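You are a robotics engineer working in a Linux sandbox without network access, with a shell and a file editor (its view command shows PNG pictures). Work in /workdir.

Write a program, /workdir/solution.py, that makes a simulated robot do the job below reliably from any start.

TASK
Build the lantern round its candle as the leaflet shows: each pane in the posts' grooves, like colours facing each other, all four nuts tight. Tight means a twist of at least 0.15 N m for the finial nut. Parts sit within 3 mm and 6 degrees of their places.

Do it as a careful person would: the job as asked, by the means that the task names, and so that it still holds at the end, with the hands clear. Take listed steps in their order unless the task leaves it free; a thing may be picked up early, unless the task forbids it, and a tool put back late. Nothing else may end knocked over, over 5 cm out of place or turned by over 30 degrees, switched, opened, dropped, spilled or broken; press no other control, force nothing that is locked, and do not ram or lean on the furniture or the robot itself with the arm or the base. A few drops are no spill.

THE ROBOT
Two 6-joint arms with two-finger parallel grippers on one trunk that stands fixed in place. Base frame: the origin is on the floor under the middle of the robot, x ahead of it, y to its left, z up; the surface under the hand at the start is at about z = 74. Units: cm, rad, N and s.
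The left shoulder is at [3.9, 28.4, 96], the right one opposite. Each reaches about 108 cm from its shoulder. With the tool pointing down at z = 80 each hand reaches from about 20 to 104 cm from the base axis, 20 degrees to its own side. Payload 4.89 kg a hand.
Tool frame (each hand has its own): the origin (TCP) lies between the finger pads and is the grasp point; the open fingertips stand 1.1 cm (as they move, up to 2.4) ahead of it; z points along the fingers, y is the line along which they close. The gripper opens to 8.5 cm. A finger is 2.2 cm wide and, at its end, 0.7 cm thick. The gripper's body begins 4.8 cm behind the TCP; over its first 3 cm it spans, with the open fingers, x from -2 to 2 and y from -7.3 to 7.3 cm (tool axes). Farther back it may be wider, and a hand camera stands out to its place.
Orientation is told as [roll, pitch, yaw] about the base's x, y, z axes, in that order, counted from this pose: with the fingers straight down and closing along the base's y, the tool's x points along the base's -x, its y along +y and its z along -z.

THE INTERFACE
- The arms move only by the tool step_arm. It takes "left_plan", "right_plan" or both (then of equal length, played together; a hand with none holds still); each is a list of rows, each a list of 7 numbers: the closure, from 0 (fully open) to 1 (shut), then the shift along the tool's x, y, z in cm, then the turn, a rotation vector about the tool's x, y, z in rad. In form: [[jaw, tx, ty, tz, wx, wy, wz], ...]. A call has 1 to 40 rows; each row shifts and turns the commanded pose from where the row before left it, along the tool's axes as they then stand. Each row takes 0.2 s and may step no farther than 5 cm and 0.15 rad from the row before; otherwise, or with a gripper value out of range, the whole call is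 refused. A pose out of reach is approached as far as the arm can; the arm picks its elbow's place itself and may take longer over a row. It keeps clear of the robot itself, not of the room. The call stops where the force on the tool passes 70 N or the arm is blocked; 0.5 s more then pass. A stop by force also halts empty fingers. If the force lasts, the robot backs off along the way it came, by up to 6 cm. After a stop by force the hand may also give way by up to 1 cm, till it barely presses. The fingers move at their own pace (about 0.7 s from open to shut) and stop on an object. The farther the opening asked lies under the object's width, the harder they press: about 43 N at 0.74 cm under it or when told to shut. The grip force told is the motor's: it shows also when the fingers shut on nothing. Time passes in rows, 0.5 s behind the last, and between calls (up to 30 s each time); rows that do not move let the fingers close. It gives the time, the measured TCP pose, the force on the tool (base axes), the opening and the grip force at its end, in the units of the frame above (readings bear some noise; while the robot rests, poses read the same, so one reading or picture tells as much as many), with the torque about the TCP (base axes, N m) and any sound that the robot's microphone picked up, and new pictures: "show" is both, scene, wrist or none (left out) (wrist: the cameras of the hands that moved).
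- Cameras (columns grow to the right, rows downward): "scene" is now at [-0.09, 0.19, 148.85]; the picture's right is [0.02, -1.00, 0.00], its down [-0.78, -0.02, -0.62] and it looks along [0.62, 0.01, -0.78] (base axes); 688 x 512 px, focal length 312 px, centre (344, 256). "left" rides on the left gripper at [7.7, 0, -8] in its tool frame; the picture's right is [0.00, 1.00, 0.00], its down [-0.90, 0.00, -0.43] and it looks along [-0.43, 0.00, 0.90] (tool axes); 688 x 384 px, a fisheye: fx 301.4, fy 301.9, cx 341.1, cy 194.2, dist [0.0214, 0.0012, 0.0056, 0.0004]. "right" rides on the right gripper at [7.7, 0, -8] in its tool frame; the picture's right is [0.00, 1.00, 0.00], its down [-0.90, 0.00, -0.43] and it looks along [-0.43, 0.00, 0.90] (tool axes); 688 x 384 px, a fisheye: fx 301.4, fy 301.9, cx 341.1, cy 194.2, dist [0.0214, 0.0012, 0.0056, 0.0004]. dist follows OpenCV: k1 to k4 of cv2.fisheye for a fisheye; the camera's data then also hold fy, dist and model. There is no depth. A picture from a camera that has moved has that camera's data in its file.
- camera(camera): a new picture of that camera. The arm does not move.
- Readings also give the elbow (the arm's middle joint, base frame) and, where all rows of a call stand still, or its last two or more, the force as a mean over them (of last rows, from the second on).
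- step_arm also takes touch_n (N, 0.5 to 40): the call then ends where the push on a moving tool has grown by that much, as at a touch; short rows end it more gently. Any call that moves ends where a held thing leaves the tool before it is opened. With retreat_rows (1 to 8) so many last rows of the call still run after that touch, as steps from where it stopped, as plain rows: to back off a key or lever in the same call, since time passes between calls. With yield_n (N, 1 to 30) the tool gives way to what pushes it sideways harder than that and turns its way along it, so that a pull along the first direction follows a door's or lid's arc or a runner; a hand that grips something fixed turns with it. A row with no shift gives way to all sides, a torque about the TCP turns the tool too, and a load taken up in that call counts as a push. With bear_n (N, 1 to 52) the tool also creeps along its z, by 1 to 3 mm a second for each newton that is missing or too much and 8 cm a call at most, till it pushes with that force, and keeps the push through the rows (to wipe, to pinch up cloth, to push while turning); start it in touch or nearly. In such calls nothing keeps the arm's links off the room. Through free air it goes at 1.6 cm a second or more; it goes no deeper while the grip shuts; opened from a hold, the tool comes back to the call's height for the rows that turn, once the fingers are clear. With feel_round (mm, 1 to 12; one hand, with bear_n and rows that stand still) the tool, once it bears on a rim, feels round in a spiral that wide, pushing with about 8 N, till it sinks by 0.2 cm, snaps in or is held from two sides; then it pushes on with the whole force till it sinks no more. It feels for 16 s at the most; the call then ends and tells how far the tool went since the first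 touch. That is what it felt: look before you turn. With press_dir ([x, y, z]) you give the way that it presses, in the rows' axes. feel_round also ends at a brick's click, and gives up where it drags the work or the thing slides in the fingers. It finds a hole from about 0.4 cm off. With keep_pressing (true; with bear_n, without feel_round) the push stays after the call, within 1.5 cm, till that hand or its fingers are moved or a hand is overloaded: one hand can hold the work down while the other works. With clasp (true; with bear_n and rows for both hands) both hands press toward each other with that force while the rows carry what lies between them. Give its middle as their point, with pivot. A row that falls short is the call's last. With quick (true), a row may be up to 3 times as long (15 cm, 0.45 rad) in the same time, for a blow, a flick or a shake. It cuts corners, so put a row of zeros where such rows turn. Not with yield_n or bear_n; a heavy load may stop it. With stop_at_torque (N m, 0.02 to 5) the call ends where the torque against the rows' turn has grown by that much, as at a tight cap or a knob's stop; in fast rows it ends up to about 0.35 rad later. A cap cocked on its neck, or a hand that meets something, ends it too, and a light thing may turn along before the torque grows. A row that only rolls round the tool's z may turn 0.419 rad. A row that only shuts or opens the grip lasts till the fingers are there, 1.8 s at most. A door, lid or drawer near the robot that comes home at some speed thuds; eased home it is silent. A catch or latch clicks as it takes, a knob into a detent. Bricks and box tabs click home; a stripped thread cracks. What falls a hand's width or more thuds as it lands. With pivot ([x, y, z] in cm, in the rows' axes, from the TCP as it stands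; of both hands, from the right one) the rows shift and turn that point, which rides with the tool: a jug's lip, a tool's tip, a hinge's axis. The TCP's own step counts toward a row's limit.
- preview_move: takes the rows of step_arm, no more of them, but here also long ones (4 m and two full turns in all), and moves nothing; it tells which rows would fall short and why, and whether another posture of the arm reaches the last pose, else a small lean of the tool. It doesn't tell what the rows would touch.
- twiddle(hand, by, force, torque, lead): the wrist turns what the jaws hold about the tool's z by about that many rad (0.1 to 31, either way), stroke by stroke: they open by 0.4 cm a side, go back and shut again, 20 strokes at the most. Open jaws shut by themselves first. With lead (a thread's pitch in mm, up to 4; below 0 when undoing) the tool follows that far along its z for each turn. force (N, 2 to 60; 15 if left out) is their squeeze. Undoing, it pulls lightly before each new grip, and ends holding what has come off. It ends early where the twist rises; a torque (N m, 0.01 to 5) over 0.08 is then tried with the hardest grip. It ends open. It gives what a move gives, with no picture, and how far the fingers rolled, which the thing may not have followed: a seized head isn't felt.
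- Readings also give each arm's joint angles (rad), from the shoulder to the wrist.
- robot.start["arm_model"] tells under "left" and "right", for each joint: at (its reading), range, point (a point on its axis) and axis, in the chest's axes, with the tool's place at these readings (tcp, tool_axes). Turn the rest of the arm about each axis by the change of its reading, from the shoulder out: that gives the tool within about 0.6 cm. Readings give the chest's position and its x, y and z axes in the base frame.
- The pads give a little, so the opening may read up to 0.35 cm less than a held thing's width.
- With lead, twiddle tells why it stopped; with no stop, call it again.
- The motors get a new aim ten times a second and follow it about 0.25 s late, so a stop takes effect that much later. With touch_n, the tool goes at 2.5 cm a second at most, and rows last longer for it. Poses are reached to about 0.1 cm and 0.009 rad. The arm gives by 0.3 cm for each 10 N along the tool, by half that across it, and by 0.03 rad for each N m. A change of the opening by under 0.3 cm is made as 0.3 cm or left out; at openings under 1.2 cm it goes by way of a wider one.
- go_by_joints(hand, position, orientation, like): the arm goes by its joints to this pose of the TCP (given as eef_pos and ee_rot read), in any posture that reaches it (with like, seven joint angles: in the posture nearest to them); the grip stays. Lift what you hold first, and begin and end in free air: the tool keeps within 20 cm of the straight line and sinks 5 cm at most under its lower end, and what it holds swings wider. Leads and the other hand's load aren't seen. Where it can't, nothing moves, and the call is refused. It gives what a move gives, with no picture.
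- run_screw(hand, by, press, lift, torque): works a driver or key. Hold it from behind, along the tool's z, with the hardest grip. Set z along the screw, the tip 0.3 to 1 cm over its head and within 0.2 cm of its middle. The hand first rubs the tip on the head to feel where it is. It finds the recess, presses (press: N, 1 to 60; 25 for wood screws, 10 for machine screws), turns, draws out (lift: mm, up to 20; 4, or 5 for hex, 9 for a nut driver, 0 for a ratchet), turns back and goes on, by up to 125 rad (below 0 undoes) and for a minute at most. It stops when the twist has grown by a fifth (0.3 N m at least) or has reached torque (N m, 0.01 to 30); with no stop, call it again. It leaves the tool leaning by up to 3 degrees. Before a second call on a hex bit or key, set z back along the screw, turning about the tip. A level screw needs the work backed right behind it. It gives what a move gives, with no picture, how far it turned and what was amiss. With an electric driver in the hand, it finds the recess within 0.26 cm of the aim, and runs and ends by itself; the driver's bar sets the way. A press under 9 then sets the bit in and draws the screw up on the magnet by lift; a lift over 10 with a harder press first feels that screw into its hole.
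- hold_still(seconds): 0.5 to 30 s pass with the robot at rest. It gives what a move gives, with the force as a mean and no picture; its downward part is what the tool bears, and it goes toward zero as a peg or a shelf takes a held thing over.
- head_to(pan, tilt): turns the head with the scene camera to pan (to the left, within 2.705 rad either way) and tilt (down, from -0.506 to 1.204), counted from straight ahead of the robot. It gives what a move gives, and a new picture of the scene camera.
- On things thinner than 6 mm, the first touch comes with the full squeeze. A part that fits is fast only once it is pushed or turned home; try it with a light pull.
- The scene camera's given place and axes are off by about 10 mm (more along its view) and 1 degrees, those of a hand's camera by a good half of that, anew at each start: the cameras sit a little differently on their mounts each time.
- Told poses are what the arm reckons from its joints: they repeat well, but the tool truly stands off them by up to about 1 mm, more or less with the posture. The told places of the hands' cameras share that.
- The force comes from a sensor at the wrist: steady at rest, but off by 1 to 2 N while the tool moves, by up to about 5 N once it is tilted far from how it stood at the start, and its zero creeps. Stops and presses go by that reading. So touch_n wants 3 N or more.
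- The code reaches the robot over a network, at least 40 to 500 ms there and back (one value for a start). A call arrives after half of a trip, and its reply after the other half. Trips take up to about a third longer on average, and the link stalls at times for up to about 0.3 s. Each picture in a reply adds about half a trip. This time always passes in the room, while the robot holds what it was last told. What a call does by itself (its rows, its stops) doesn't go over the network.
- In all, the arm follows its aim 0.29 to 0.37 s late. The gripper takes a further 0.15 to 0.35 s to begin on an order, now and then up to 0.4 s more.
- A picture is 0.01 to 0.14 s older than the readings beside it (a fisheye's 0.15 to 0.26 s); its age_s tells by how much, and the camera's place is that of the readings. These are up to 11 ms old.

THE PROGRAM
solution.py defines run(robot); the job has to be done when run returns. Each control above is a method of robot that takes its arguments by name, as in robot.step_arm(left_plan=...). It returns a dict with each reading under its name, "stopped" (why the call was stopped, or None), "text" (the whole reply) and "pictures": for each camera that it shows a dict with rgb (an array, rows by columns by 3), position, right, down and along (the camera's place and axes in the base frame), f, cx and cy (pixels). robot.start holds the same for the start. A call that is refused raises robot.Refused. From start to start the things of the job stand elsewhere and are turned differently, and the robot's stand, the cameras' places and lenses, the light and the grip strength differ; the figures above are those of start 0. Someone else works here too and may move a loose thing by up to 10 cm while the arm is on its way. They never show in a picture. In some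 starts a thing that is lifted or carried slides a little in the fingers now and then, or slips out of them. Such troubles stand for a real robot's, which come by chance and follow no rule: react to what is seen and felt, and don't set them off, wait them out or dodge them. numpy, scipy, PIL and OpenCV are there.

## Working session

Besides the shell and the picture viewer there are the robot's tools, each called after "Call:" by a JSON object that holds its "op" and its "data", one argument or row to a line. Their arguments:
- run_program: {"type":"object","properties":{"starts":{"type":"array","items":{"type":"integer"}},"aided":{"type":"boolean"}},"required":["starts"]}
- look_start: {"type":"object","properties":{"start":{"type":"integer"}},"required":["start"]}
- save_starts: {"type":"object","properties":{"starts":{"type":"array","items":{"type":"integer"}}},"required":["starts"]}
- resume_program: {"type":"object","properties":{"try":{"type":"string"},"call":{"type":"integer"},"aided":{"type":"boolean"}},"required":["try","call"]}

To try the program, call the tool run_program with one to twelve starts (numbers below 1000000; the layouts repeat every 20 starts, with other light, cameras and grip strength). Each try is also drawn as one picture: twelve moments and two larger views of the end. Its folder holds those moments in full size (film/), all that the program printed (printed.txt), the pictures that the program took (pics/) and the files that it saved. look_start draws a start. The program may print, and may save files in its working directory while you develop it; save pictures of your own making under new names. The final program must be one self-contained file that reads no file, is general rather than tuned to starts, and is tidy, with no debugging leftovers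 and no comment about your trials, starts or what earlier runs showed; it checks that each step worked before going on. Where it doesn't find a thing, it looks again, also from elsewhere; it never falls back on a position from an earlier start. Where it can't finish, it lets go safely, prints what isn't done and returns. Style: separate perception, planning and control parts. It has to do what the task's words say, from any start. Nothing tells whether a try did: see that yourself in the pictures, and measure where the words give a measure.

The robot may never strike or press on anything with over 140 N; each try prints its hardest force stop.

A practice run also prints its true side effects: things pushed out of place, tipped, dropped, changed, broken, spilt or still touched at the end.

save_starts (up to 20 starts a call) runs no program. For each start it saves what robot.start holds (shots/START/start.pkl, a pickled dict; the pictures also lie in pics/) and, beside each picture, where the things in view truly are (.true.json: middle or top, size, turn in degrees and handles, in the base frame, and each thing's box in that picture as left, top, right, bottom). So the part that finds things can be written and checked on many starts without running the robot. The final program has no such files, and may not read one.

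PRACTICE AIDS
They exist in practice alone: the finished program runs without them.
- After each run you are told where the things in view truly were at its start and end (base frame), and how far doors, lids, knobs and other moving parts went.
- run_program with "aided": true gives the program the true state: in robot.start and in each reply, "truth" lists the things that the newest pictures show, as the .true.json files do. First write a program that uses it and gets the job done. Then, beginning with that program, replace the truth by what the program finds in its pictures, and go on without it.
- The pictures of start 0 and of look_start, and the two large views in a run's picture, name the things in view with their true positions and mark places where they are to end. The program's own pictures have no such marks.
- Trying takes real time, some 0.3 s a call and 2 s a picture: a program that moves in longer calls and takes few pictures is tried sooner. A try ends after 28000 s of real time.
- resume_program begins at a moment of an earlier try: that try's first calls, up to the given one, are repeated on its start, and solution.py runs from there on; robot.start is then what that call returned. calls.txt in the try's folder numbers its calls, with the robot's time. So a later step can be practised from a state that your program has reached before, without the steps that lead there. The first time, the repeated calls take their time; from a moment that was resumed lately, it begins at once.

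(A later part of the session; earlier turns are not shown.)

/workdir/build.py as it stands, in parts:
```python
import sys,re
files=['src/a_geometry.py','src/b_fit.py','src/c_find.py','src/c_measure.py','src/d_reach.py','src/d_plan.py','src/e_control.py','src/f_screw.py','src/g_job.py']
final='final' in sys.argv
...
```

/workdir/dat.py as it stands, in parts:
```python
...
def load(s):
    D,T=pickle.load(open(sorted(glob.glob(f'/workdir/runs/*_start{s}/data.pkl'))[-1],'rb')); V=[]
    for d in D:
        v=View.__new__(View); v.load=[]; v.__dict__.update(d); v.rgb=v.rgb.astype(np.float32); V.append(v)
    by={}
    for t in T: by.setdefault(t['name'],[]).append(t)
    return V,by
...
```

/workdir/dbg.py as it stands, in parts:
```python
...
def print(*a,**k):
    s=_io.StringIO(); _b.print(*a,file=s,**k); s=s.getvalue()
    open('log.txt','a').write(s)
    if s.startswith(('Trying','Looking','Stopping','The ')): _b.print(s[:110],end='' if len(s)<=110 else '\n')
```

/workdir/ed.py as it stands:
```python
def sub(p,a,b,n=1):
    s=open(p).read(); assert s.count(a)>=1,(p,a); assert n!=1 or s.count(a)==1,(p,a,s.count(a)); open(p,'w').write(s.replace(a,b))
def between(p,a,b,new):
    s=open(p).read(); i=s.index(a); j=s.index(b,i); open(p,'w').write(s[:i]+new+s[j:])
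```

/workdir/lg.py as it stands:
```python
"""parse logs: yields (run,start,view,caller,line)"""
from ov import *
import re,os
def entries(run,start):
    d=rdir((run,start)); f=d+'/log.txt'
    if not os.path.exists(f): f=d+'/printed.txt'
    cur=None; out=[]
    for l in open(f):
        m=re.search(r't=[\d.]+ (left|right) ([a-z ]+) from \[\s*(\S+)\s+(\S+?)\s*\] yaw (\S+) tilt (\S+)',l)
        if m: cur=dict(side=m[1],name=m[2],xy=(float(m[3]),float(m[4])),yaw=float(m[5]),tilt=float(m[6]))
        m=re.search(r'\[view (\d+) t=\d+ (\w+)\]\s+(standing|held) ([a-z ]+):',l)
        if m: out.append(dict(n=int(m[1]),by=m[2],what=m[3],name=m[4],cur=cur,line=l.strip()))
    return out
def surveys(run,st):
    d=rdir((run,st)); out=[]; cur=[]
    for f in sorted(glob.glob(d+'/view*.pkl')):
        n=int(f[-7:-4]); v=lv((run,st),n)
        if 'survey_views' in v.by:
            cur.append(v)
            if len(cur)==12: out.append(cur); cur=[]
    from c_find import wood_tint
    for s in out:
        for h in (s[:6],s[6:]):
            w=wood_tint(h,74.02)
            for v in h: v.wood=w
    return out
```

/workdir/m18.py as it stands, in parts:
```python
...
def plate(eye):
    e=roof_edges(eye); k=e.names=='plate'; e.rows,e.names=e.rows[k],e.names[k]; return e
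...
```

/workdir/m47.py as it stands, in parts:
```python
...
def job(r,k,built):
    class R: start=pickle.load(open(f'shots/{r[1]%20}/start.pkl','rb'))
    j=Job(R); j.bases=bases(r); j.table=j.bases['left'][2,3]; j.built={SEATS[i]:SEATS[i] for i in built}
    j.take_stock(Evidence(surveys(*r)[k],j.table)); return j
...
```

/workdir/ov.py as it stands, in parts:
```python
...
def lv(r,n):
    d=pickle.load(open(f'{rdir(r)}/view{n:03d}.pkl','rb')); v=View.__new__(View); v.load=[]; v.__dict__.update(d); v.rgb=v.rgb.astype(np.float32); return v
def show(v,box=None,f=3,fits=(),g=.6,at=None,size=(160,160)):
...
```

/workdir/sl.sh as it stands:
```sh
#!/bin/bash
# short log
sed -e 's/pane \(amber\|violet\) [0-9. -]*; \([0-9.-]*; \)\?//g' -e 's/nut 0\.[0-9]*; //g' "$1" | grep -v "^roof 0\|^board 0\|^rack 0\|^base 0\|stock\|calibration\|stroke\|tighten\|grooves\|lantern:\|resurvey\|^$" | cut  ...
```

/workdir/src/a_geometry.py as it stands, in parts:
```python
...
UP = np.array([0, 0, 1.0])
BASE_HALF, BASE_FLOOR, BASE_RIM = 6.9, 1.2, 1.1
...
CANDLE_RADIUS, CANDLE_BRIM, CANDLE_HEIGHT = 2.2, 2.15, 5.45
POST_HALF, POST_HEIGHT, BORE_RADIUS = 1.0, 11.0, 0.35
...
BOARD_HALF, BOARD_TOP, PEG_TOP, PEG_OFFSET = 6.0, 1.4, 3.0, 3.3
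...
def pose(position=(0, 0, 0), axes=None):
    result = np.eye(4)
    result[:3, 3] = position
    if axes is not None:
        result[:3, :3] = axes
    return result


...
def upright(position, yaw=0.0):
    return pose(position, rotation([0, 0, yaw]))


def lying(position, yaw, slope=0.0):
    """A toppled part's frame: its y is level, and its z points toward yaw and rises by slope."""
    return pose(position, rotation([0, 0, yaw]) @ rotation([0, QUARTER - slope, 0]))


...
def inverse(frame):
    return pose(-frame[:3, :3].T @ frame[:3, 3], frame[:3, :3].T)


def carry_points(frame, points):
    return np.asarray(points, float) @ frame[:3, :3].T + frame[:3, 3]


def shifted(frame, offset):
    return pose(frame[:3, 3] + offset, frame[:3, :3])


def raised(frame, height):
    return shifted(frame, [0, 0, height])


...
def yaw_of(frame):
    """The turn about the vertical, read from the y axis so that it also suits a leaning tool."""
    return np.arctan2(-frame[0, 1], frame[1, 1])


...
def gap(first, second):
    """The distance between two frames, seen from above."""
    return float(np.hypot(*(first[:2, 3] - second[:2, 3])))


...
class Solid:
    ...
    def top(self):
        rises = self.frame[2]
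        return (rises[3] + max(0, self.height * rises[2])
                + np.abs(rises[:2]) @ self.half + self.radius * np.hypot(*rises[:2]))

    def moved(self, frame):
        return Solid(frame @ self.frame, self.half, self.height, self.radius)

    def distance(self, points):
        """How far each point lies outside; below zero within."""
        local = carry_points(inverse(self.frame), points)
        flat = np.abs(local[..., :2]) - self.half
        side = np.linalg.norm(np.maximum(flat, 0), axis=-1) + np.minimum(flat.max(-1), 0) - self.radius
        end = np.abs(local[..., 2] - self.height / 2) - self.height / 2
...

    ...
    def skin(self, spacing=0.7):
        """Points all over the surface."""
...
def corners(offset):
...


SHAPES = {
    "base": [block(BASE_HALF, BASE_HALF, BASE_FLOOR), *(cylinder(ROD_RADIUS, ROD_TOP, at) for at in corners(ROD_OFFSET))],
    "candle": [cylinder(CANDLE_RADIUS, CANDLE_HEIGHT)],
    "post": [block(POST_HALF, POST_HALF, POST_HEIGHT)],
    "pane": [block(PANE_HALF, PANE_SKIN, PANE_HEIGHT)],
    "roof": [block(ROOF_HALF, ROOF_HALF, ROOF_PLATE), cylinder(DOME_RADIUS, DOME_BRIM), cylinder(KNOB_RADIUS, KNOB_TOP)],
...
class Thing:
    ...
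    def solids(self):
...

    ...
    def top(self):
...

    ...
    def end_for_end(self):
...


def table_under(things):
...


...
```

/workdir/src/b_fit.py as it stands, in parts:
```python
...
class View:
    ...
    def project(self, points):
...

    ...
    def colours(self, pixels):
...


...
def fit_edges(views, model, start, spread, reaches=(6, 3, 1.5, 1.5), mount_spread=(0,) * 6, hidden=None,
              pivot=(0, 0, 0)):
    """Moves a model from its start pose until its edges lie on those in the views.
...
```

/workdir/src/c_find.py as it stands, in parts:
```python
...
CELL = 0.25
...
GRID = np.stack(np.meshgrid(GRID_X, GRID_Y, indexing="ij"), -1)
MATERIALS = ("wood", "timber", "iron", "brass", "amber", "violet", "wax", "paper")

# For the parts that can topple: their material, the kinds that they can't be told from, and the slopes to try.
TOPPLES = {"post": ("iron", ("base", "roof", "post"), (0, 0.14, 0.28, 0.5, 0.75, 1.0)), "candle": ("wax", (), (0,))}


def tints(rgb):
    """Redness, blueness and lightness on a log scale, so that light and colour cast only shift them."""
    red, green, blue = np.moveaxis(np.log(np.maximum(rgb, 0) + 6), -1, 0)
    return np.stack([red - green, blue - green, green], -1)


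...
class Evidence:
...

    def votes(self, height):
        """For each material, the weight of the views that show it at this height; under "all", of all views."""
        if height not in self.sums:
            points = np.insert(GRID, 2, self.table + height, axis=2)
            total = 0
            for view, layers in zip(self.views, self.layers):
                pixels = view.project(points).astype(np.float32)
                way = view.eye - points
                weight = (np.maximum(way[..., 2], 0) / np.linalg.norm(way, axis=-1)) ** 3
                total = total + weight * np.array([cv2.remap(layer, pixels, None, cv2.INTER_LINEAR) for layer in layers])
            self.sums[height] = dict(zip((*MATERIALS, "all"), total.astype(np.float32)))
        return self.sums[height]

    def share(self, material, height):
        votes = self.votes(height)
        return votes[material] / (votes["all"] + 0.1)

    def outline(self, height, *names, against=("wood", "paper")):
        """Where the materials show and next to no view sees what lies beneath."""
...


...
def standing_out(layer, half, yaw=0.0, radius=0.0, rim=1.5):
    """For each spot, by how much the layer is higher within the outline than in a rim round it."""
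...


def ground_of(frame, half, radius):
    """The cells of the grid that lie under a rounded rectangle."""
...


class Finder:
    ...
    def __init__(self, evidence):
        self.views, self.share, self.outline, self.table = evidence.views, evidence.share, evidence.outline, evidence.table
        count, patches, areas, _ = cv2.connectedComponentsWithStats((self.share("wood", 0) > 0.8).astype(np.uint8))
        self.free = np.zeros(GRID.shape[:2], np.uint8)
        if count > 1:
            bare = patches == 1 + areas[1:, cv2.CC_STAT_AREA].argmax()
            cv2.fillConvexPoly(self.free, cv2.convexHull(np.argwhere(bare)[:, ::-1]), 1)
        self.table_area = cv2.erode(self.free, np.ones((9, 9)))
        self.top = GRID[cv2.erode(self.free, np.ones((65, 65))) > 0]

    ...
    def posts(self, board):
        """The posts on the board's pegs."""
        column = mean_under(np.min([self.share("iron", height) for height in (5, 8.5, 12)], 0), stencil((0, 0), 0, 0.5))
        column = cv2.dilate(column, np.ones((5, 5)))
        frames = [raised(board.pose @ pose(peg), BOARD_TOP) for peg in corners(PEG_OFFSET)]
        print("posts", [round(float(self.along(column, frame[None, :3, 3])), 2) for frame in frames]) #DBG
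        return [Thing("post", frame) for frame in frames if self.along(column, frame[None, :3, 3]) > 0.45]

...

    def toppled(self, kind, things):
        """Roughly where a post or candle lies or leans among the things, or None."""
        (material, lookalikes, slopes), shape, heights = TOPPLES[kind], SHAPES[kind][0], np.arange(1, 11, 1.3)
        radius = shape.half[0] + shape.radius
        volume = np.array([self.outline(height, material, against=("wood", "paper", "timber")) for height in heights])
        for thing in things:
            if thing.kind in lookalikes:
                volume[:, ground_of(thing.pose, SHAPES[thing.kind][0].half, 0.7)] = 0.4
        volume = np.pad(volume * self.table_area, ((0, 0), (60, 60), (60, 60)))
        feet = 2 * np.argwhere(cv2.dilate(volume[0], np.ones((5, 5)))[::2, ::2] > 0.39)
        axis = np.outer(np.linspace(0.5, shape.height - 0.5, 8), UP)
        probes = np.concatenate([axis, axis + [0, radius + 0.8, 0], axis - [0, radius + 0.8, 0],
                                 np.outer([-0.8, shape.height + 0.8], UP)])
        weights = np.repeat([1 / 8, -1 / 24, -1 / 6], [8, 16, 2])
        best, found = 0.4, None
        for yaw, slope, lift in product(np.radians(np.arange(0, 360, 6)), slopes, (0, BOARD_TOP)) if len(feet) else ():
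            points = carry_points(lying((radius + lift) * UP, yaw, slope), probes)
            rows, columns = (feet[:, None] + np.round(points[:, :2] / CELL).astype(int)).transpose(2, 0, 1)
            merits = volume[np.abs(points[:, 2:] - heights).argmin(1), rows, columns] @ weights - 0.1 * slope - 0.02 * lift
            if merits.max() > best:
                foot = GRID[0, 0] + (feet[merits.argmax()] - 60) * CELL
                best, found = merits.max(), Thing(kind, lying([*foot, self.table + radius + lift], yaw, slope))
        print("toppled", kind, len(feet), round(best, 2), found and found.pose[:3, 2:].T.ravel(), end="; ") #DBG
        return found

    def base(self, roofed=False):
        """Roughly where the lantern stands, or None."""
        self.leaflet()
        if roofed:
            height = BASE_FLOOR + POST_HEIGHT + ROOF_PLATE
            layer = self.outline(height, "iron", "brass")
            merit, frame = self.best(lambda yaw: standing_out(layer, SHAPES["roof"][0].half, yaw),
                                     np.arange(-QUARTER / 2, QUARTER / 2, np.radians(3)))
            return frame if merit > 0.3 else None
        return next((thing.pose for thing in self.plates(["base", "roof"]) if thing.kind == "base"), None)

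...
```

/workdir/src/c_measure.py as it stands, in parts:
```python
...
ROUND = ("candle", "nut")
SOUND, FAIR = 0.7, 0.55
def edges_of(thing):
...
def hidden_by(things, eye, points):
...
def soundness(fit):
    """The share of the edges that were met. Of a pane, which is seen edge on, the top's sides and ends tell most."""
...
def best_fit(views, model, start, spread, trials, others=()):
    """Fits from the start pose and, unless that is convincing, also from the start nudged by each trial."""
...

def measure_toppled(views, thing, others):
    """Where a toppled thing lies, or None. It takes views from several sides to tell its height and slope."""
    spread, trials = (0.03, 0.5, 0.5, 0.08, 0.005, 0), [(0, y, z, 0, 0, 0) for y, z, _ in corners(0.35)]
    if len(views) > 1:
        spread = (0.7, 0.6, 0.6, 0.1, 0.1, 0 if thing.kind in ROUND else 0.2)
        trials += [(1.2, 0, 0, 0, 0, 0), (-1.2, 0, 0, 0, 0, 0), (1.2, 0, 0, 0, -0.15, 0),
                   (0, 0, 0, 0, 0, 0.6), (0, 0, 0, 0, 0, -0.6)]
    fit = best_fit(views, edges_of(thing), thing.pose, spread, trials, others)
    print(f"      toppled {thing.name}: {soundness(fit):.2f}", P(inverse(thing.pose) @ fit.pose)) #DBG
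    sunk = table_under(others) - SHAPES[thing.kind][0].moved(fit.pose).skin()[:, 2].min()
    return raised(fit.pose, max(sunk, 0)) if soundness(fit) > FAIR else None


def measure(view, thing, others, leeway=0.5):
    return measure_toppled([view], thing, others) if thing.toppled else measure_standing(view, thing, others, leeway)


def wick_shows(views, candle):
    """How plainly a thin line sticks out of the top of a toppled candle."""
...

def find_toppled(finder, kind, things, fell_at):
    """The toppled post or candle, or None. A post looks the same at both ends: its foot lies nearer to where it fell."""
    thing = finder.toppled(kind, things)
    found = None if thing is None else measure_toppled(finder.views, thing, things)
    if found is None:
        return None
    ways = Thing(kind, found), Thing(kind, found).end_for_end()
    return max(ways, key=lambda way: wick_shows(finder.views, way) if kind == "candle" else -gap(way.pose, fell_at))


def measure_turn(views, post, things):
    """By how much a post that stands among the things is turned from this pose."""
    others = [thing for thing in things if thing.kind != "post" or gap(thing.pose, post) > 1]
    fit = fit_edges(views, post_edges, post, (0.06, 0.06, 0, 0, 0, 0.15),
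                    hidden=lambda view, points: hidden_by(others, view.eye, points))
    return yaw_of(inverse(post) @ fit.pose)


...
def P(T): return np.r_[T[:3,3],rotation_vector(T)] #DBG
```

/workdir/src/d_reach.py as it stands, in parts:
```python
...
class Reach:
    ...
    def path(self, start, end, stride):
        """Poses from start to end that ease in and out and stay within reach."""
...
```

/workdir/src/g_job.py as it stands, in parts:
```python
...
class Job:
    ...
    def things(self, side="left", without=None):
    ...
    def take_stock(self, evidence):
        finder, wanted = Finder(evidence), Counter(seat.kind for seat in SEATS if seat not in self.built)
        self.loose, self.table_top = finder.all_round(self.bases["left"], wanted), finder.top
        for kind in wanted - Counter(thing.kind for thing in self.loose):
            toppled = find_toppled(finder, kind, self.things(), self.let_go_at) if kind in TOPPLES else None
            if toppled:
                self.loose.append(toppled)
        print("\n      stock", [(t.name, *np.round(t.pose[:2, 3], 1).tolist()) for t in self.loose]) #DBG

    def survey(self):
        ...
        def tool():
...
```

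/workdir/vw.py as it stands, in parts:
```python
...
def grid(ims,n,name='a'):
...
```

View /workdir/v/a.png

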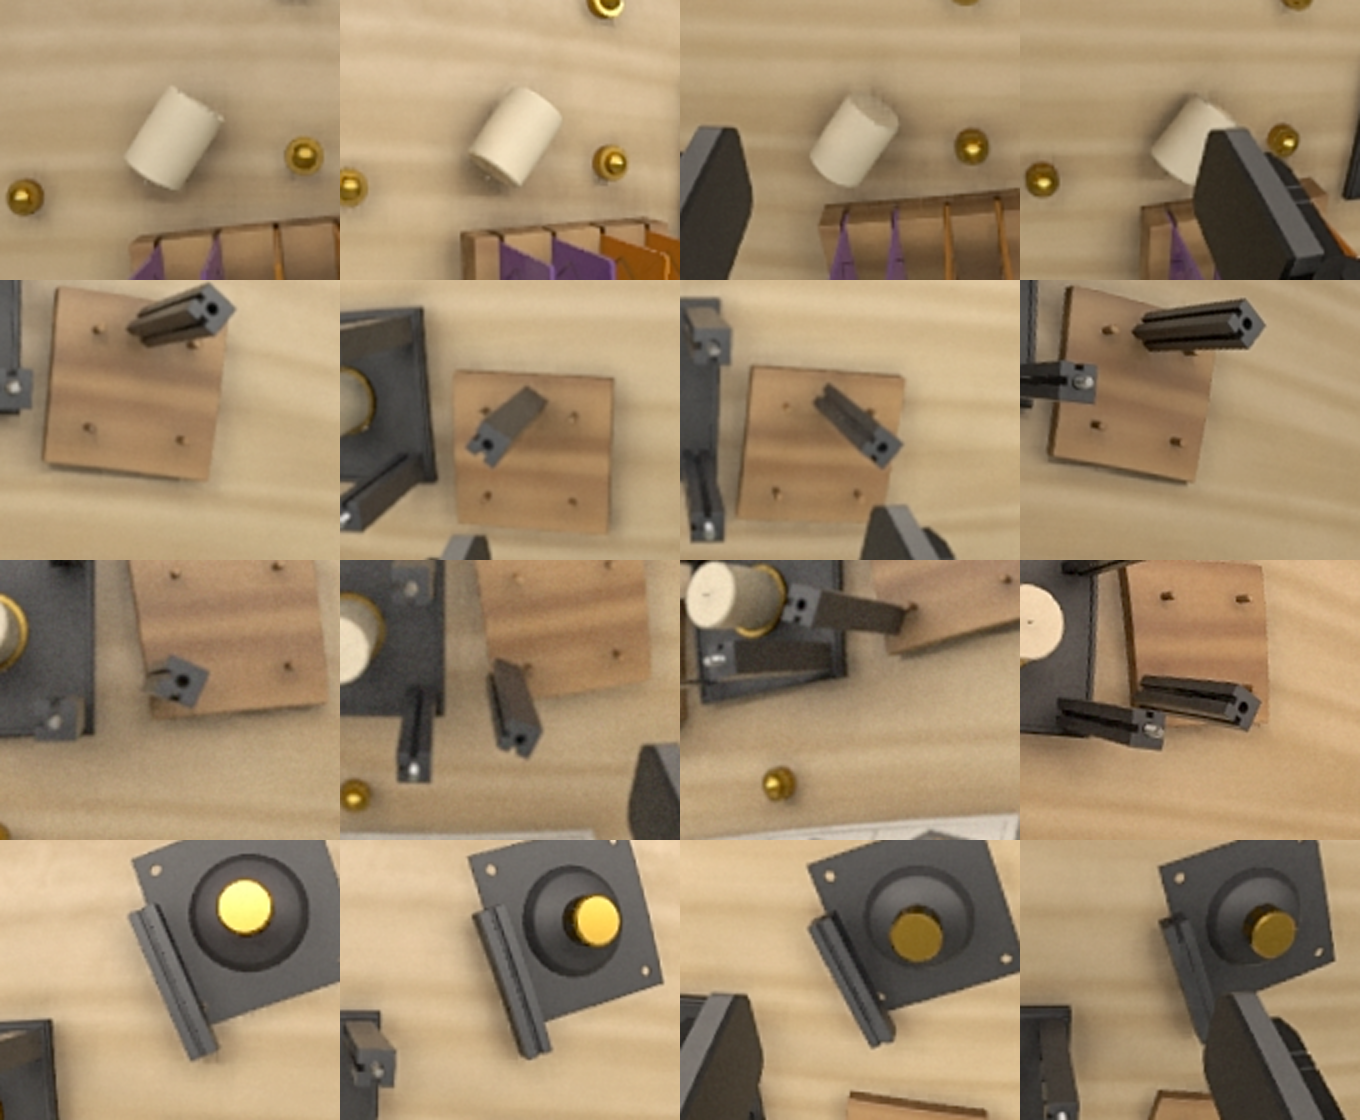

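```bash
cd /workdir; python3 - <<'E'
from ed import *
p='src/c_find.py'
between(p,'# For the parts that can topple','\n\n\ndef tints','')
s=open(p).read(); s=s.replace('"wax", "paper")\n\n\n\n\ndef','"wax", "paper")\n\n\ndef'); open(p,'w').write(s)
between(p,'    def votes(','    def share(','''    def seen_at(self, height, pictures):
        """For each view, its weight at each spot of this height, and its pictures drawn onto the grid."""
        points = np.insert(GRID, 2, self.table + height, axis=2)
        for view, layers in zip(self.views, pictures):
            pixels, way = view.project(points).astype(np.float32), view.eye - points
            yield ((np.maximum(way[..., 2], 0) / np.linalg.norm(way, axis=-1)) ** 3,
                   np.array([cv2.remap(layer, pixels, None, cv2.INTER_LINEAR) for layer in layers]))

    def votes(self, height):
        """For each material, the weight of the views that show it at this height; under "all", of all views."""
        if height not in self.sums:
            total = sum(weight * layers for weight, layers in self.seen_at(height, self.layers))
            self.sums[height] = dict(zip((*MATERIALS, "all"), total.astype(np.float32)))
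        return self.sums[height]

    def edges(self, height):
        """How well the views agree on an edge at this height, as a complex number at twice the angle of its normal."""
        total, pictures = 0, [(tints(view.rgb)[..., 2], layers[-1]) for view, layers in zip(self.views, self.layers)]
        for weight, (light, valid) in self.seen_at(height, pictures):
            slope = np.einsum("a,aij->ij", [1, 1j], np.gradient(cv2.GaussianBlur(light, (0, 0), 0.7)))
            total = total + weight * valid * slope ** 2 / (np.abs(slope) ** 2 + 0.04 ** 2)
        return total / (self.votes(height)["all"] + 0.1)

''')
sub(p,'''        self.views, self.share, self.outline, self.table = evidence.views, evidence.share, evidence.outline, evidence.table
''','''        self.share, self.outline, self.edges, self.table = evidence.share, evidence.outline, evidence.edges, evidence.table
''')
sub(p,"frame[None, :3, 3]) > 0.45]","frame[None, :3, 3]) > 0.58]")
between(p,'    def toppled(','    def base(','''    def peaks(self, layer, count, things):
        """The places of the layer's highest peaks, each on the table or on the plate that is there."""
        layer = layer * self.table_area
        for _ in range(count):
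            frame = upright([*GRID[np.unravel_index(layer.argmax(), layer.shape)], self.table])
            layer[ground_of(frame, (0, 0), 3)] = 0
            plates = [thing.solids[0] for thing in things if thing.kind in ("base", "board", "roof")]
            yield raised(frame, max([0] + [plate.height for plate in plates if plate.distance(frame[:3, 3] + 0.1 * UP) < 0]))

    def stray_candles(self, things):
        """Guesses at how a candle stands or lies that has fallen."""
        wax = np.max([self.share("wax", height) for height in (2 * CANDLE_RADIUS, CANDLE_HEIGHT + BASE_FLOOR)], 0)
        frames = list(self.peaks(standing_out(wax, (0, 0), 0, CANDLE_RADIUS - 0.5), 2, things))
        return frames + [lying(frame[:3, 3] + CANDLE_RADIUS * UP, yaw) @ pose(-CANDLE_HEIGHT / 2 * UP)
                         for frame in frames for yaw in np.arange(6) * np.pi / 6]

    def stray_posts(self, things):
        """Guesses at how a post stands, lies or leans that has fallen."""
        column = standing_out(np.min([self.share("iron", height) for height in (5, 8, 10.5)], 0), (0, 0), 0, 0.7)
        for post in things:
            if post.kind == "post":
                column[ground_of(post.pose, (0, 0), 1.9)] = 0
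        standing = [frame @ upright([0, 0, 0], yaw) for frame in self.peaks(column, 2, things) for yaw in (-0.5, 0, 0.5)]
        return standing + self.toppled_posts()

    def toppled_posts(self, count=8):
        """The likeliest poses of an iron bar that has two straight edges along its top."""
        heights, margin = np.arange(1, 11, 0.65), ((0, 0), (60, 60), (60, 60))
        iron = np.pad([self.outline(height, "iron", against=("wood", "paper", "timber")) * self.table_area for height in heights], margin)
        edges = np.pad([self.edges(height).astype(np.complex64) for height in heights], margin)
        feet = 2 * np.argwhere(cv2.dilate(iron[0], np.ones((5, 5)))[::2, ::2] > 0.4)
        axis = np.outer(np.linspace(0.5, POST_HEIGHT - 0.5, 8), UP)
        beside = np.concatenate([axis + [0, 1.8, 0], axis - [0, 1.8, 0], np.outer([-0.8, POST_HEIGHT + 0.8], UP)])
        ridges = np.concatenate([axis + [-POST_HALF, side * POST_HALF, 0] for side in (-1, 1)])

        def mean_at(volume, points):
            rows, columns = (feet[:, None] + np.round(points[:, :2] / CELL).astype(int)).transpose(2, 0, 1)
            return volume[np.abs(points[:, 2:] - heights).argmin(1), rows, columns].mean(1)

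        guesses = []
        for yaw in np.radians(np.arange(0, 360, 5)) if len(feet) else ():
            lines = np.array([cv2.dilate(layer, np.ones((2, 2))) for layer in -(edges * np.exp(-2j * yaw)).real.astype(np.float32)])
            for slope, lift in product((0, 0.14, 0.28, 0.5, 0.75, 1.0), (0, BOARD_TOP)):
                frame = lying((POST_HALF + lift) * UP, yaw, slope)
                merits = (mean_at(iron, carry_points(frame, axis)) - 0.5 * mean_at(iron, carry_points(frame, beside))
                          + mean_at(lines, carry_points(frame, ridges)))
                guesses += [(merits[n], shifted(frame, [*(GRID[0, 0] + (feet[n] - 60) * CELL), self.table]))
                            for n in np.argsort(-merits)[:40]]
        chosen, middle = [], pose(POST_HEIGHT / 2 * UP)
        for merit, frame in sorted(guesses, key=lambda guess: -guess[0])[:4000]:
            if len(chosen) < count and all(gap(frame @ middle, other @ middle) > 1.5 for other in chosen):
                print("        guess", round(merit, 2), (frame @ middle)[:3, 3], frame[:3, 2]) #DBG
                chosen.append(frame)
        return chosen

''')
p='src/c_measure.py'
between(p,'def measure_toppled(','def measure(','''def measure_toppled(view, thing, others):
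    """Where a toppled thing lies that is near its supposed place, or None."""
    fit = best_fit([view], edges_of(thing), thing.pose, (0.03, 0.5, 0.5, 0.08, 0.005, 0),
                   [(0, y, z, 0, 0, 0) for y, z, _ in corners(0.35)], others)
    print(f"      toppled {thing.name}: {soundness(fit):.2f}", P(inverse(thing.pose) @ fit.pose)) #DBG
    return fit.pose if soundness(fit) > FAIR else None


''')
sub(p,"measure_toppled([view], thing, others) if","measure_toppled(view, thing, others) if")
between(p,'def find_toppled(','def measure_turn(','''def fit_guess(views, guess, others):
    """Fits a guess at a thing in all directions. Returns how well that bears it out, and the thing."""
    middle = SHAPES[guess.kind][0].height / 2 * UP
    views = sorted(views, key=lambda view: np.linalg.norm(view.eye - guess.pose[:3, 3]))[:8]
    spread = (0.7, 0.7, 0.7, 0.15, 0.15, 0 if guess.kind in ROUND else 0.25)
    fit = fit_edges(views, edges_of(guess), guess.pose, spread, (12, 8, 5, 3, 1.5, 1.5), pivot=middle,
                    hidden=lambda view, points: hidden_by(others, view.eye, points))
    points = SHAPES[guess.kind][0].moved(fit.pose).skin()
    sunk = table_under(others) - points[:, 2].min()
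    overlap = -min(solid.distance(points).min() for other in others for solid in other.solids)
    print(f"        {guess.name}: {fit.share():.2f} {len(fit.met)} {sunk:.2f} {overlap:.2f}", carry_points(fit.pose, middle), fit.pose[:3, 2]) #DBG
    return fit.met.sum() / (len(fit.met) + 40) - max(sunk - 0.3, 0), Thing(guess.kind, raised(fit.pose, max(sunk, 0)))


def find_stray(views, kind, guesses, others, fell_at):
    """The post or candle that has fallen, or None. A post's ends look alike: its foot lies nearer to where it fell."""
    merit, thing = max((fit_guess(views, Thing(kind, guess), others) for guess in guesses), key=lambda fit: fit[0])
    if merit < 0.6:
        return None
    if not thing.toppled:
        return Thing(kind, upright(thing.pose[:3, 3], yaw_of(thing.pose)))
    return max(thing, thing.end_for_end(),
               key=lambda way: wick_shows(views, way) if kind == "candle" else -gap(way.pose, fell_at))


''')
p='src/g_job.py'
between(p,'        for kind in wanted - Counter','        print("\\n      stock"','''        for kind, guess in (("candle", finder.stray_candles), ("post", finder.stray_posts)):
            if sum(thing.kind == kind for thing in self.loose) < wanted[kind]:
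                stray = find_stray(evidence.views, kind, guess(self.things()), self.things(), self.let_go_at)
                self.loose += [stray] if stray else []
''')
E
cat > m51.py <<'E'
from m47 import *
import sys
C=[((22,35),-1,[0,1,2,3],(61.8,23.8,75.3)),((22,35),1,[0],(61.8,23.8,75.3)),((22,24),-1,[0,1,2,3],(66.5,17.6,80.9)),((22,29),-1,[0,1,2,3],(74.3,13.6,80.9)),((22,24),1,[],(65.5,-21,76)),((22,24),3,[0],'lean'),((22,35),2,[0,1,2],'lean'),((21,12),1,[0,1,2,3],(64.9,30)),((21,2),1,[],(58.9,13.8)),((21,12),0,[],None)]
for i in map(int,sys.argv[1:]):
    r,k,b,tr=C[i]; t=time.time(); print('=====',r,k,tr); j=job(r,k,b); print(round(time.time()-t))
E
python3 m51.py 0 2 4 | grep -v "^roof\|^board\|^rack\|stock" | sed -e 's/pane \(amber\|violet\) [0-9. -]*; \([0-9.-]*; \)\?//g' -e 's/nut 0\.[0-9]*; //g'
```

```text
===== (22, 35) -1 (61.8, 23.8, 75.3)
posts [0.0, 0.0, 0.0, 0.0]
post 0.23;         guess 1.59 [61.985 23.824 74.98 ] [0.906 0.423 0.   ]
        guess 1.4 [60.332 23.619 74.98 ] [-0.94  -0.342  0.   ]
        guess 1.28 [63.485 24.824 74.98 ] [0.906 0.423 0.   ]
        guess 1.27 [58.187 22.576 74.98 ] [-0.966 -0.259  0.   ]
        guess 1.19 [64.5   8.5  74.98] [0. 1. 0.]
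        guess 1.15 [65.542 10.387 78.729] [0.189 0.707 0.682]
        guess 1.14 [64.5    5.946 75.747] [0.   0.99 0.14]
        guess 1.13 [76.521  9.021 74.98 ] [-0.087 -0.996  0.   ]
        post: 0.49 511 -1.17 0.03 [65.098 10.614 80.683] [0.013 0.018 1.   ]
        post: 0.49 507 -1.21 0.11 [65.04  10.776 80.724] [ 0.012 -0.023  1.   ]
        post: 0.47 457 -2.07 0.21 [64.879 10.784 81.568] [ 0.001 -0.02   1.   ]
        post: 0.34 504 -1.18 0.06 [65.011  4.673 80.736] [ 0.068 -0.009  0.998]
        post: 0.37 505 -1.44 0.02 [64.955  4.774 80.983] [0.007 0.078 0.997]
        post: 0.45 451 -0.61 0.59 [65.252  4.776 80.107] [0.014 0.007 1.   ]
        post: 0.93 566 -0.08 0.15 [61.792 23.91  75.127] [ 0.922  0.387 -0.009]
        post: 0.93 566 -0.08 0.15 [61.792 23.91  75.127] [-0.922 -0.387  0.008]
        post: 0.93 561 -0.08 0.15 [61.794 23.911 75.123] [ 0.922  0.387 -0.008]
        post: 0.62 395 1.82 0.15 [57.974 23.09  74.234] [-0.975 -0.168 -0.144]
        post: 0.35 373 1.88 0.59 [64.685  8.504 74.519] [ 0.127  0.961 -0.246]
        post: 0.54 290 -0.05 0.80 [65.365 10.21  79.105] [0.063 0.573 0.817]
        post: 0.68 265 0.66 0.59 [65.069  6.378 74.972] [-0.006  0.996  0.091]
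        post: 0.78 143 3.25 0.71 [77.135  7.658 73.627] [ 0.052 -0.94  -0.337]

32
===== (22, 24) -1 (66.5, 17.6, 80.9)
posts [0.0, -0.0, 0.04, 0.02]
post 0.12;         guess 1.12 [71.521  1.479 75.059] [-0.087  0.996  0.   ]
        guess 1.11 [54.521 20.021 75.059] [-0.087 -0.996  0.   ]
        guess 1.11 [43.5   20.5   75.059] [-0. -1.  0.]
        guess 1.11 [60.259  5.96  81.087] [0.047 0.538 0.841]
        guess 1.11 [59.5    3.5   75.059] [0. 1. 0.]
        guess 1.09 [66.5   -3.5   75.059] [1. 0. 0.]
        guess 1.09 [60.     1.972 79.687] [0.    0.54  0.841]
        guess 1.08 [71.521  3.479 75.059] [-0.087  0.996  0.   ]
        post: 0.96 725 -1.30 0.10 [66.48  17.675 80.864] [0.001 0.001 1.   ]
        post: 0.96 725 -1.30 0.10 [66.48  17.675 80.864] [0.001 0.001 1.   ]
        post: 0.96 725 -1.30 0.10 [66.48  17.675 80.864] [0.001 0.001 1.   ]
        post: 0.34 606 0.06 0.49 [46.97  18.429 79.564] [-0.06  -0.003  0.998]
        post: 0.34 605 0.09 0.50 [46.964 18.43  79.527] [-0.061  0.002  0.998]
        post: 0.35 615 -0.39 0.49 [46.863 18.54  79.996] [ 0.016 -0.042  0.999]
        post: 0.62 354 1.46 0.60 [71.782  1.262 74.615] [-0.046  0.992  0.114]
        post: 0.51 501 0.63 0.14 [54.022 19.954 74.84 ] [-0.078 -0.997  0.02 ]
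        post: 0.52 382 1.97 0.15 [43.417 20.301 74.127] [-0.065 -0.988 -0.137]
        post: 0.49 363 -0.83 0.91 [60.378  5.966 80.434] [0.073 0.363 0.929]
        post: 0.42 333 1.65 0.59 [59.213  3.84  74.086] [-0.001  0.998 -0.059]
        post: 0.69 193 1.34 0.49 [67.418 -3.093 74.222] [ 0.999  0.007 -0.031]
        post: 0.48 711 -0.23 0.57 [59.845  2.512 79.334] [-0.035  0.586  0.81 ]
        post: 0.83 178 2.67 0.56 [72.108  3.684 73.495] [-0.049  0.979  0.199]

34
===== (22, 24) 1 (65.5, -21, 76)
posts [0.9, 0.87, 0.95, 0.93]
candle 0.33;         candle: 0.56 391 2.73 -3.77 [ 66.016 -21.149  74.382] [ 0.024 -0.162  0.986]
        candle: 0.53 366 2.82 -4.78 [ 64.351 -20.047  74.245] [ 0.036 -0.138  0.99 ]
        candle: 0.85 506 0.23 -3.24 [ 65.242 -20.847  76.053] [ 0.844 -0.536  0.018]
        candle: 0.49 539 0.65 -2.42 [ 66.073 -20.997  76.226] [0.753 0.605 0.259]
        candle: 0.54 548 1.25 -2.25 [ 66.42  -20.555  75.961] [0.432 0.79  0.435]
        candle: 0.50 577 0.42 -3.51 [ 65.982 -20.378  76.178] [-0.006  0.99   0.142]
        candle: 0.86 506 0.22 -3.26 [ 65.22  -20.844  76.044] [-0.836  0.548 -0.011]
        candle: 0.86 505 0.23 -3.26 [ 65.221 -20.843  76.045] [-0.837  0.546 -0.013]
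        candle: 0.50 509 0.81 -3.80 [ 64.668 -20.272  76.28 ] [ 0.908 -0.212  0.362]
        candle: 0.45 528 1.58 -3.81 [ 63.927 -20.195  75.243] [ 0.825  0.512 -0.238]
        candle: 0.51 537 1.61 -3.14 [ 64.298 -19.291  74.926] [0.561 0.819 0.116]
        candle: 0.58 515 1.48 -3.30 [ 64.276 -19.697  75.387] [-0.132  0.958  0.256]
        candle: 0.61 503 0.78 -4.09 [ 64.307 -20.174  75.817] [-0.807  0.574 -0.136]
        candle: 0.60 505 0.85 -4.05 [ 64.351 -20.211  75.789] [-0.806  0.571 -0.155]
      wick 0.22      wick 0.26
19
```

```bash
cd /workdir; ./sl.sh runs/022_start20/log.txt | grep -A8 "DROPPED" | head -50; ./sl.sh runs/022_start29/log.txt | head -24;  cat > m52.py <<'E'
from lg import *
from c_measure import *
ims=[]
for n,c in ((50,(65.2,-20.8,76.2)),(51,(65.2,-20.8,76.2)),(52,None),(53,(60.7,-22.4,79)),(54,(60.7,-22.4,79)),(55,(60.7,-22.4,79))):
    v=lv((22,24),n); ims.append(show(v,at=c or v.tool[:3,3],size=(150,150),f=3,g=1))
grid(ims,3)
E
python3 m52.py
```

```text
DROPPED at [ 52.39 -16.54  94.72]
Looking again: the candle left the right hand.
posts [0.75, 0.7, 0.72, 0.74]
candle 0.85; 
   [view 38 t=237 look_over]      standing candle: 0.97 [ 0.198 -0.011  0.   ]
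   t=237.3 right candle from [ 44.198 -25.261] yaw -0.0 tilt 0.0 to [0.  0.  1.2]
   [view 39 t=242 pick_up]      standing candle: 0.74 [ 0.005 -0.024  0.   ]
SHALLOW 1.2
   [view 40 t=258 hover]      held candle: 0.76 [ 0.018  0.032 -0.811]
--
DROPPED at [76.8  22.56 99.89]
Looking again: the post left the left hand.
posts [0.92, 0.58, 0.71, -0.0]
post 0.16; toppled post 2517 0.92 [-0.801 -0.582  0.14  86.5   30.    75.04 ];       toppled post: 0.82 [ 0.124 -0.061  0.156 -0.012 -0.017 -0.008]
   [view 58 t=404 look_over]      toppled post: 0.97 [ 0.019 -0.008 -0.004  0.001  0.005 -0.   ]
   t=403.9 left post from [77.615 23.443] yaw 0.64 tilt 1.57 to [-18.517  27.02    1.   ]
   [view 59 t=411 pick_up]      toppled post: 0.99 [-0.014  0.031 -0.119  0.002 -0.005  0.   ]
   [view 60 t=426 hover]      held post: 0.96 [-0.084  0.001  0.062  0.     0.001 -0.006]
   [view 61 t=436 confirm]      toppled post: 0.90 [-0.    -0.206  0.034 -0.013  0.006  0.   ]
--
DROPPED at [62.04 -4.21 99.86]
Looking again: the post left the left hand.
posts [0.0, 0.74, 0.0, 0.0]
post 0.58; 
   [view 89 t=682 look_over]      standing post: 1.00 [0.142 0.069 0.006]
   t=682.1 left post from [67.715 24.37 ] yaw -2.51 tilt 0.0 to [-5.2 -5.2  1.2]
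   [view 90 t=688 pick_up]      standing post: 1.00 [0.005 0.027 0.004]
   [view 91 t=703 hover]      held post: 0.94 [-0.054 -0.029  0.043 -0.006 -0.    -0.001]
      lowered 6 0.02 [ 0.   0.5 -0.4]
posts [0.8, 0.84, 0.75, 0.81]
candle 0.86; 
   [view 24 t=151 look_over]      standing candle: 1.00 [0.185 0.016 0.   ]
   t=151.0 right candle from [ 45.185 -14.734] yaw -0.0 tilt 0.0 to [0.  0.  1.2]
   [view 25 t=156 pick_up]      standing candle: 0.91 [ 0.006 -0.009  0.   ]
DROP at row 7
DROPPED at [ 45.17 -14.8   93.72]
Looking again: the candle left the right hand.
posts [0.84, 0.85, 0.94, 0.87]
candle 0.85; 
   [view 38 t=252 look_over]      standing candle: 0.99 [ 0.136 -0.061  0.   ]
   t=252.2 right candle from [ 45.136 -14.811] yaw -0.0 tilt 0.0 to [0.  0.  1.2]
   [view 39 t=257 pick_up]      standing candle: 0.81 [0.061 0.013 0.   ]
SHALLOW 0.5
   [view 40 t=273 hover]      held candle: 0.75 [-0.011  0.029 -0.419]
   [view 41 t=278 hover]      held candle: 0.86 [-0.01   0.029 -0.002]
   [view 42 t=296 confirm]      standing candle: 0.96 [-0.022 -0.032  0.   ]
      seated [-0.022 -0.032  0.   ]
   [view 43 t=313 look_over]      standing post: 0.93 [-0.018  0.08  -0.011]
   [view 44 t=320 look_over]      standing post: 0.97 [-0.017  0.051  0.003]
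   [view 45 t=327 look_over]      standing post: 0.93 [ 0.034 -0.064 -0.002]
   t=326.6 left post from [73.735 15.315] yaw -1.42 tilt 0.0 to [5.2 5.2 1.2]
   [view 46 t=331 pick_up]      standing post: 0.92 [-0.003  0.002 -0.008]
DROP at row 16
```

View /workdir/v/a.png

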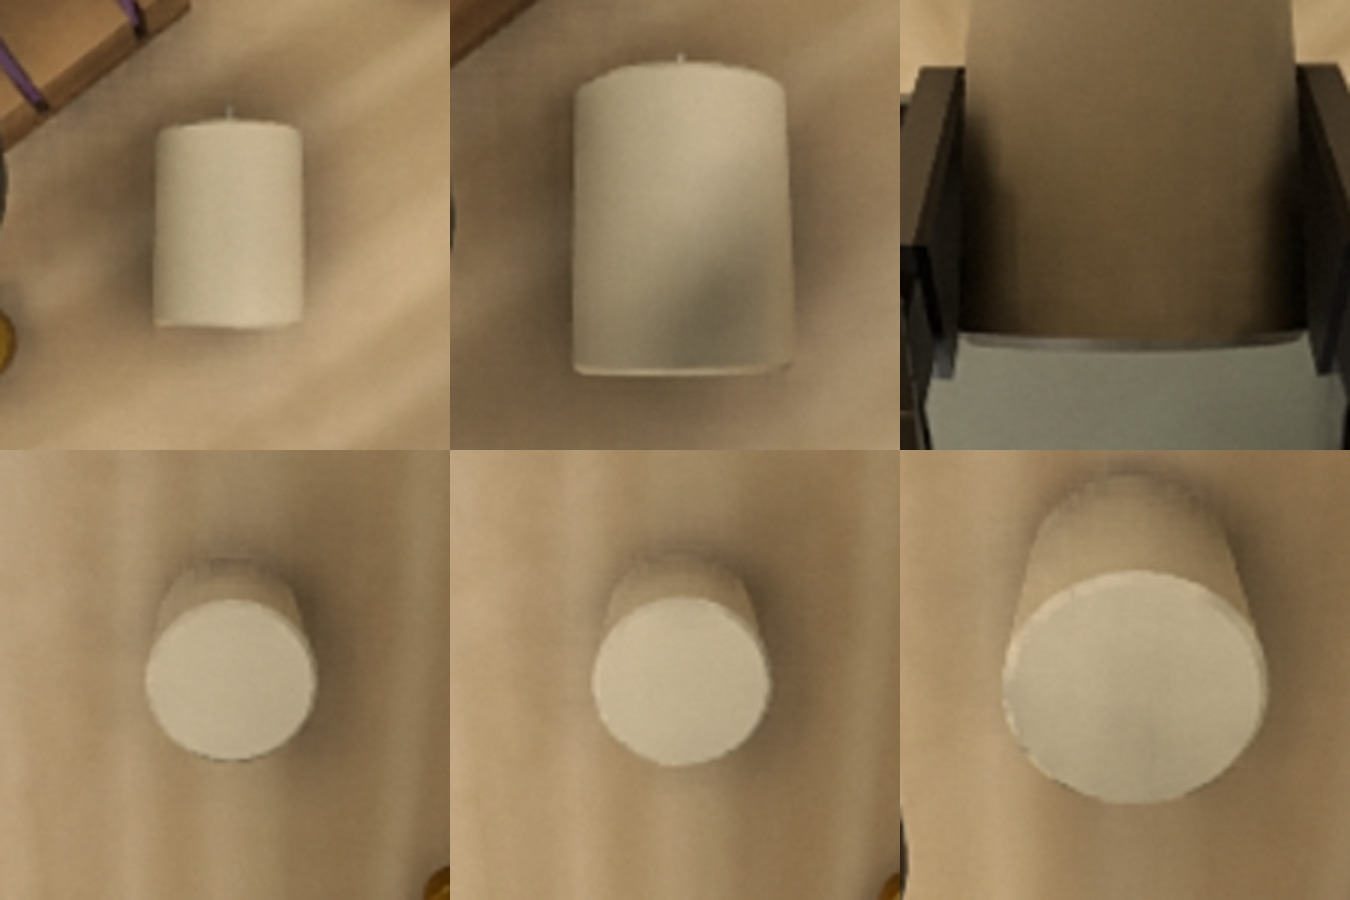

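```bash
cd /workdir; cat > m53.py <<'E'
from lg import *
from c_measure import *
import glob
ims=[];D=[]
for d in sorted(glob.glob('runs/02[0-2]_*')):
    r=(int(d[5:8]),int(d.split('start')[1]))
    if not os.path.exists(d+'/log.txt'): continue
    L=open(d+'/log.txt').read()
    for m in re.finditer(r'\[view (\d+) t=\d+ look_over\]\s+standing candle.*\n\s+t=\S+ \w+ candle from \[\s*(\S+)\s+(\S+?)\s*\]',L):
        v=lv(r,int(m[1])); c=np.array([float(m[2]),float(m[3]),74.03+5.45]); D.append((r,int(m[1]),c))
        a=show(v,at=c,size=(70,70),f=2,g=1); cv2.putText(a,'%d/%d'%r,(2,12),0,.4,(0,0,255)); ims.append(a)
pickle.dump(D,open('tmp.pkl','wb'))
grid(ims,8)
E
python3 m53.py
```

```text
(no output)
```

View /workdir/v/a.png

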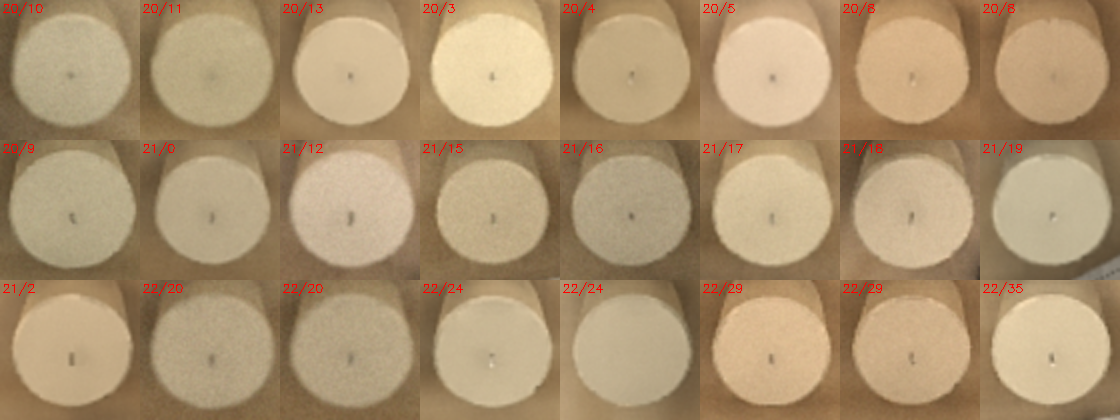

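```bash
cd /workdir; cat > m54.py <<'E'
from lg import *
from c_measure import *
D=pickle.load(open('tmp.pkl','rb')); ims=[]
def score(v,c):
    g=np.linspace(-1.2,1.2,49); pts=c+np.stack([*np.meshgrid(g,g),np.full((49,49),0.2)],-1)
    L=tints(v.colours(v.project(pts)))[...,2]
    d=np.abs(cv2.GaussianBlur(L,(0,0),1.0)-cv2.GaussianBlur(L,(0,0),4))
    r=np.hypot(*np.meshgrid(g,g))
    return d[r<.6].max(), d[r>.7].mean()
for r,n,c in D:
    out=[]
    for k in (n,n+1):
        v=lv(r,k); s=score(v,c); out+=['%.3f %.4f %5.1f |'%(s[0],s[1],s[0]/s[1])]
    a=show(v,at=c,size=(70,70),f=2,g=1); cv2.putText(a,'%d/%d'%r,(2,12),0,.4,(0,0,255)); ims.append(a)
    print(r,*out,v.by[:2])
grid(ims,8)
E
python3 m54.py
```

```text
(20, 10) 0.130 0.0065  20.1 | 0.224 0.0070  32.1 | ['pick_up', 'bring']
(20, 11) 0.043 0.0050   8.6 | 0.212 0.0058  36.4 | ['pick_up', 'bring']
(20, 13) 0.161 0.0020  78.9 | 0.201 0.0043  46.8 | ['pick_up', 'bring']
(20, 3) 0.163 0.0033  49.1 | 0.212 0.0075  28.4 | ['pick_up', 'bring']
(20, 4) 0.132 0.0025  52.6 | 0.153 0.0048  31.8 | ['pick_up', 'bring']
(20, 5) 0.173 0.0026  67.7 | 0.241 0.0053  45.6 | ['pick_up', 'bring']
(20, 8) 0.112 0.0036  30.6 | 0.022 0.0081   2.7 | ['pick_up', 'bring']
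(20, 8) 0.053 0.0040  13.3 | 0.294 0.0061  48.2 | ['pick_up', 'bring']
(20, 9) 0.159 0.0055  29.0 | 0.154 0.0082  18.7 | ['pick_up', 'bring']
(21, 0) 0.138 0.0038  36.7 | 0.212 0.0068  31.3 | ['pick_up', 'bring']
(21, 12) 0.185 0.0054  34.3 | 0.112 0.0083  13.5 | ['pick_up', 'bring']
(21, 15) 0.150 0.0061  24.7 | 0.144 0.0069  21.0 | ['pick_up', 'bring']
(21, 16) 0.228 0.0071  32.3 | 0.335 0.0084  39.6 | ['pick_up', 'bring']
(21, 17) 0.131 0.0042  31.2 | 0.197 0.0051  38.3 | ['pick_up', 'bring']
(21, 18) 0.199 0.0046  42.9 | 0.314 0.0065  48.1 | ['pick_up', 'bring']
(21, 19) 0.159 0.0022  72.6 | 0.420 0.0046  91.7 | ['pick_up', 'bring']
(21, 2) 0.190 0.0024  80.5 | 0.146 0.0066  22.1 | ['pick_up', 'bring']
(22, 20) 0.155 0.0066  23.4 | 0.155 0.0101  15.4 | ['pick_up', 'bring']
(22, 20) 0.129 0.0072  18.1 | 0.096 0.0092  10.5 | ['pick_up', 'bring']
(22, 24) 0.110 0.0025  44.8 | 0.200 0.0063  31.6 | ['pick_up', 'bring']
(22, 24) 0.008 0.0023   3.6 | 0.013 0.0037   3.5 | ['pick_up', 'bring']
(22, 29) 0.204 0.0050  41.0 | 0.199 0.0071  28.1 | ['pick_up', 'bring']
(22, 29) 0.157 0.0052  29.8 | 0.103 0.0080  12.9 | ['pick_up', 'bring']
(22, 35) 0.232 0.0026  88.6 | 0.151 0.0044  33.9 | ['pick_up', 'bring']
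```

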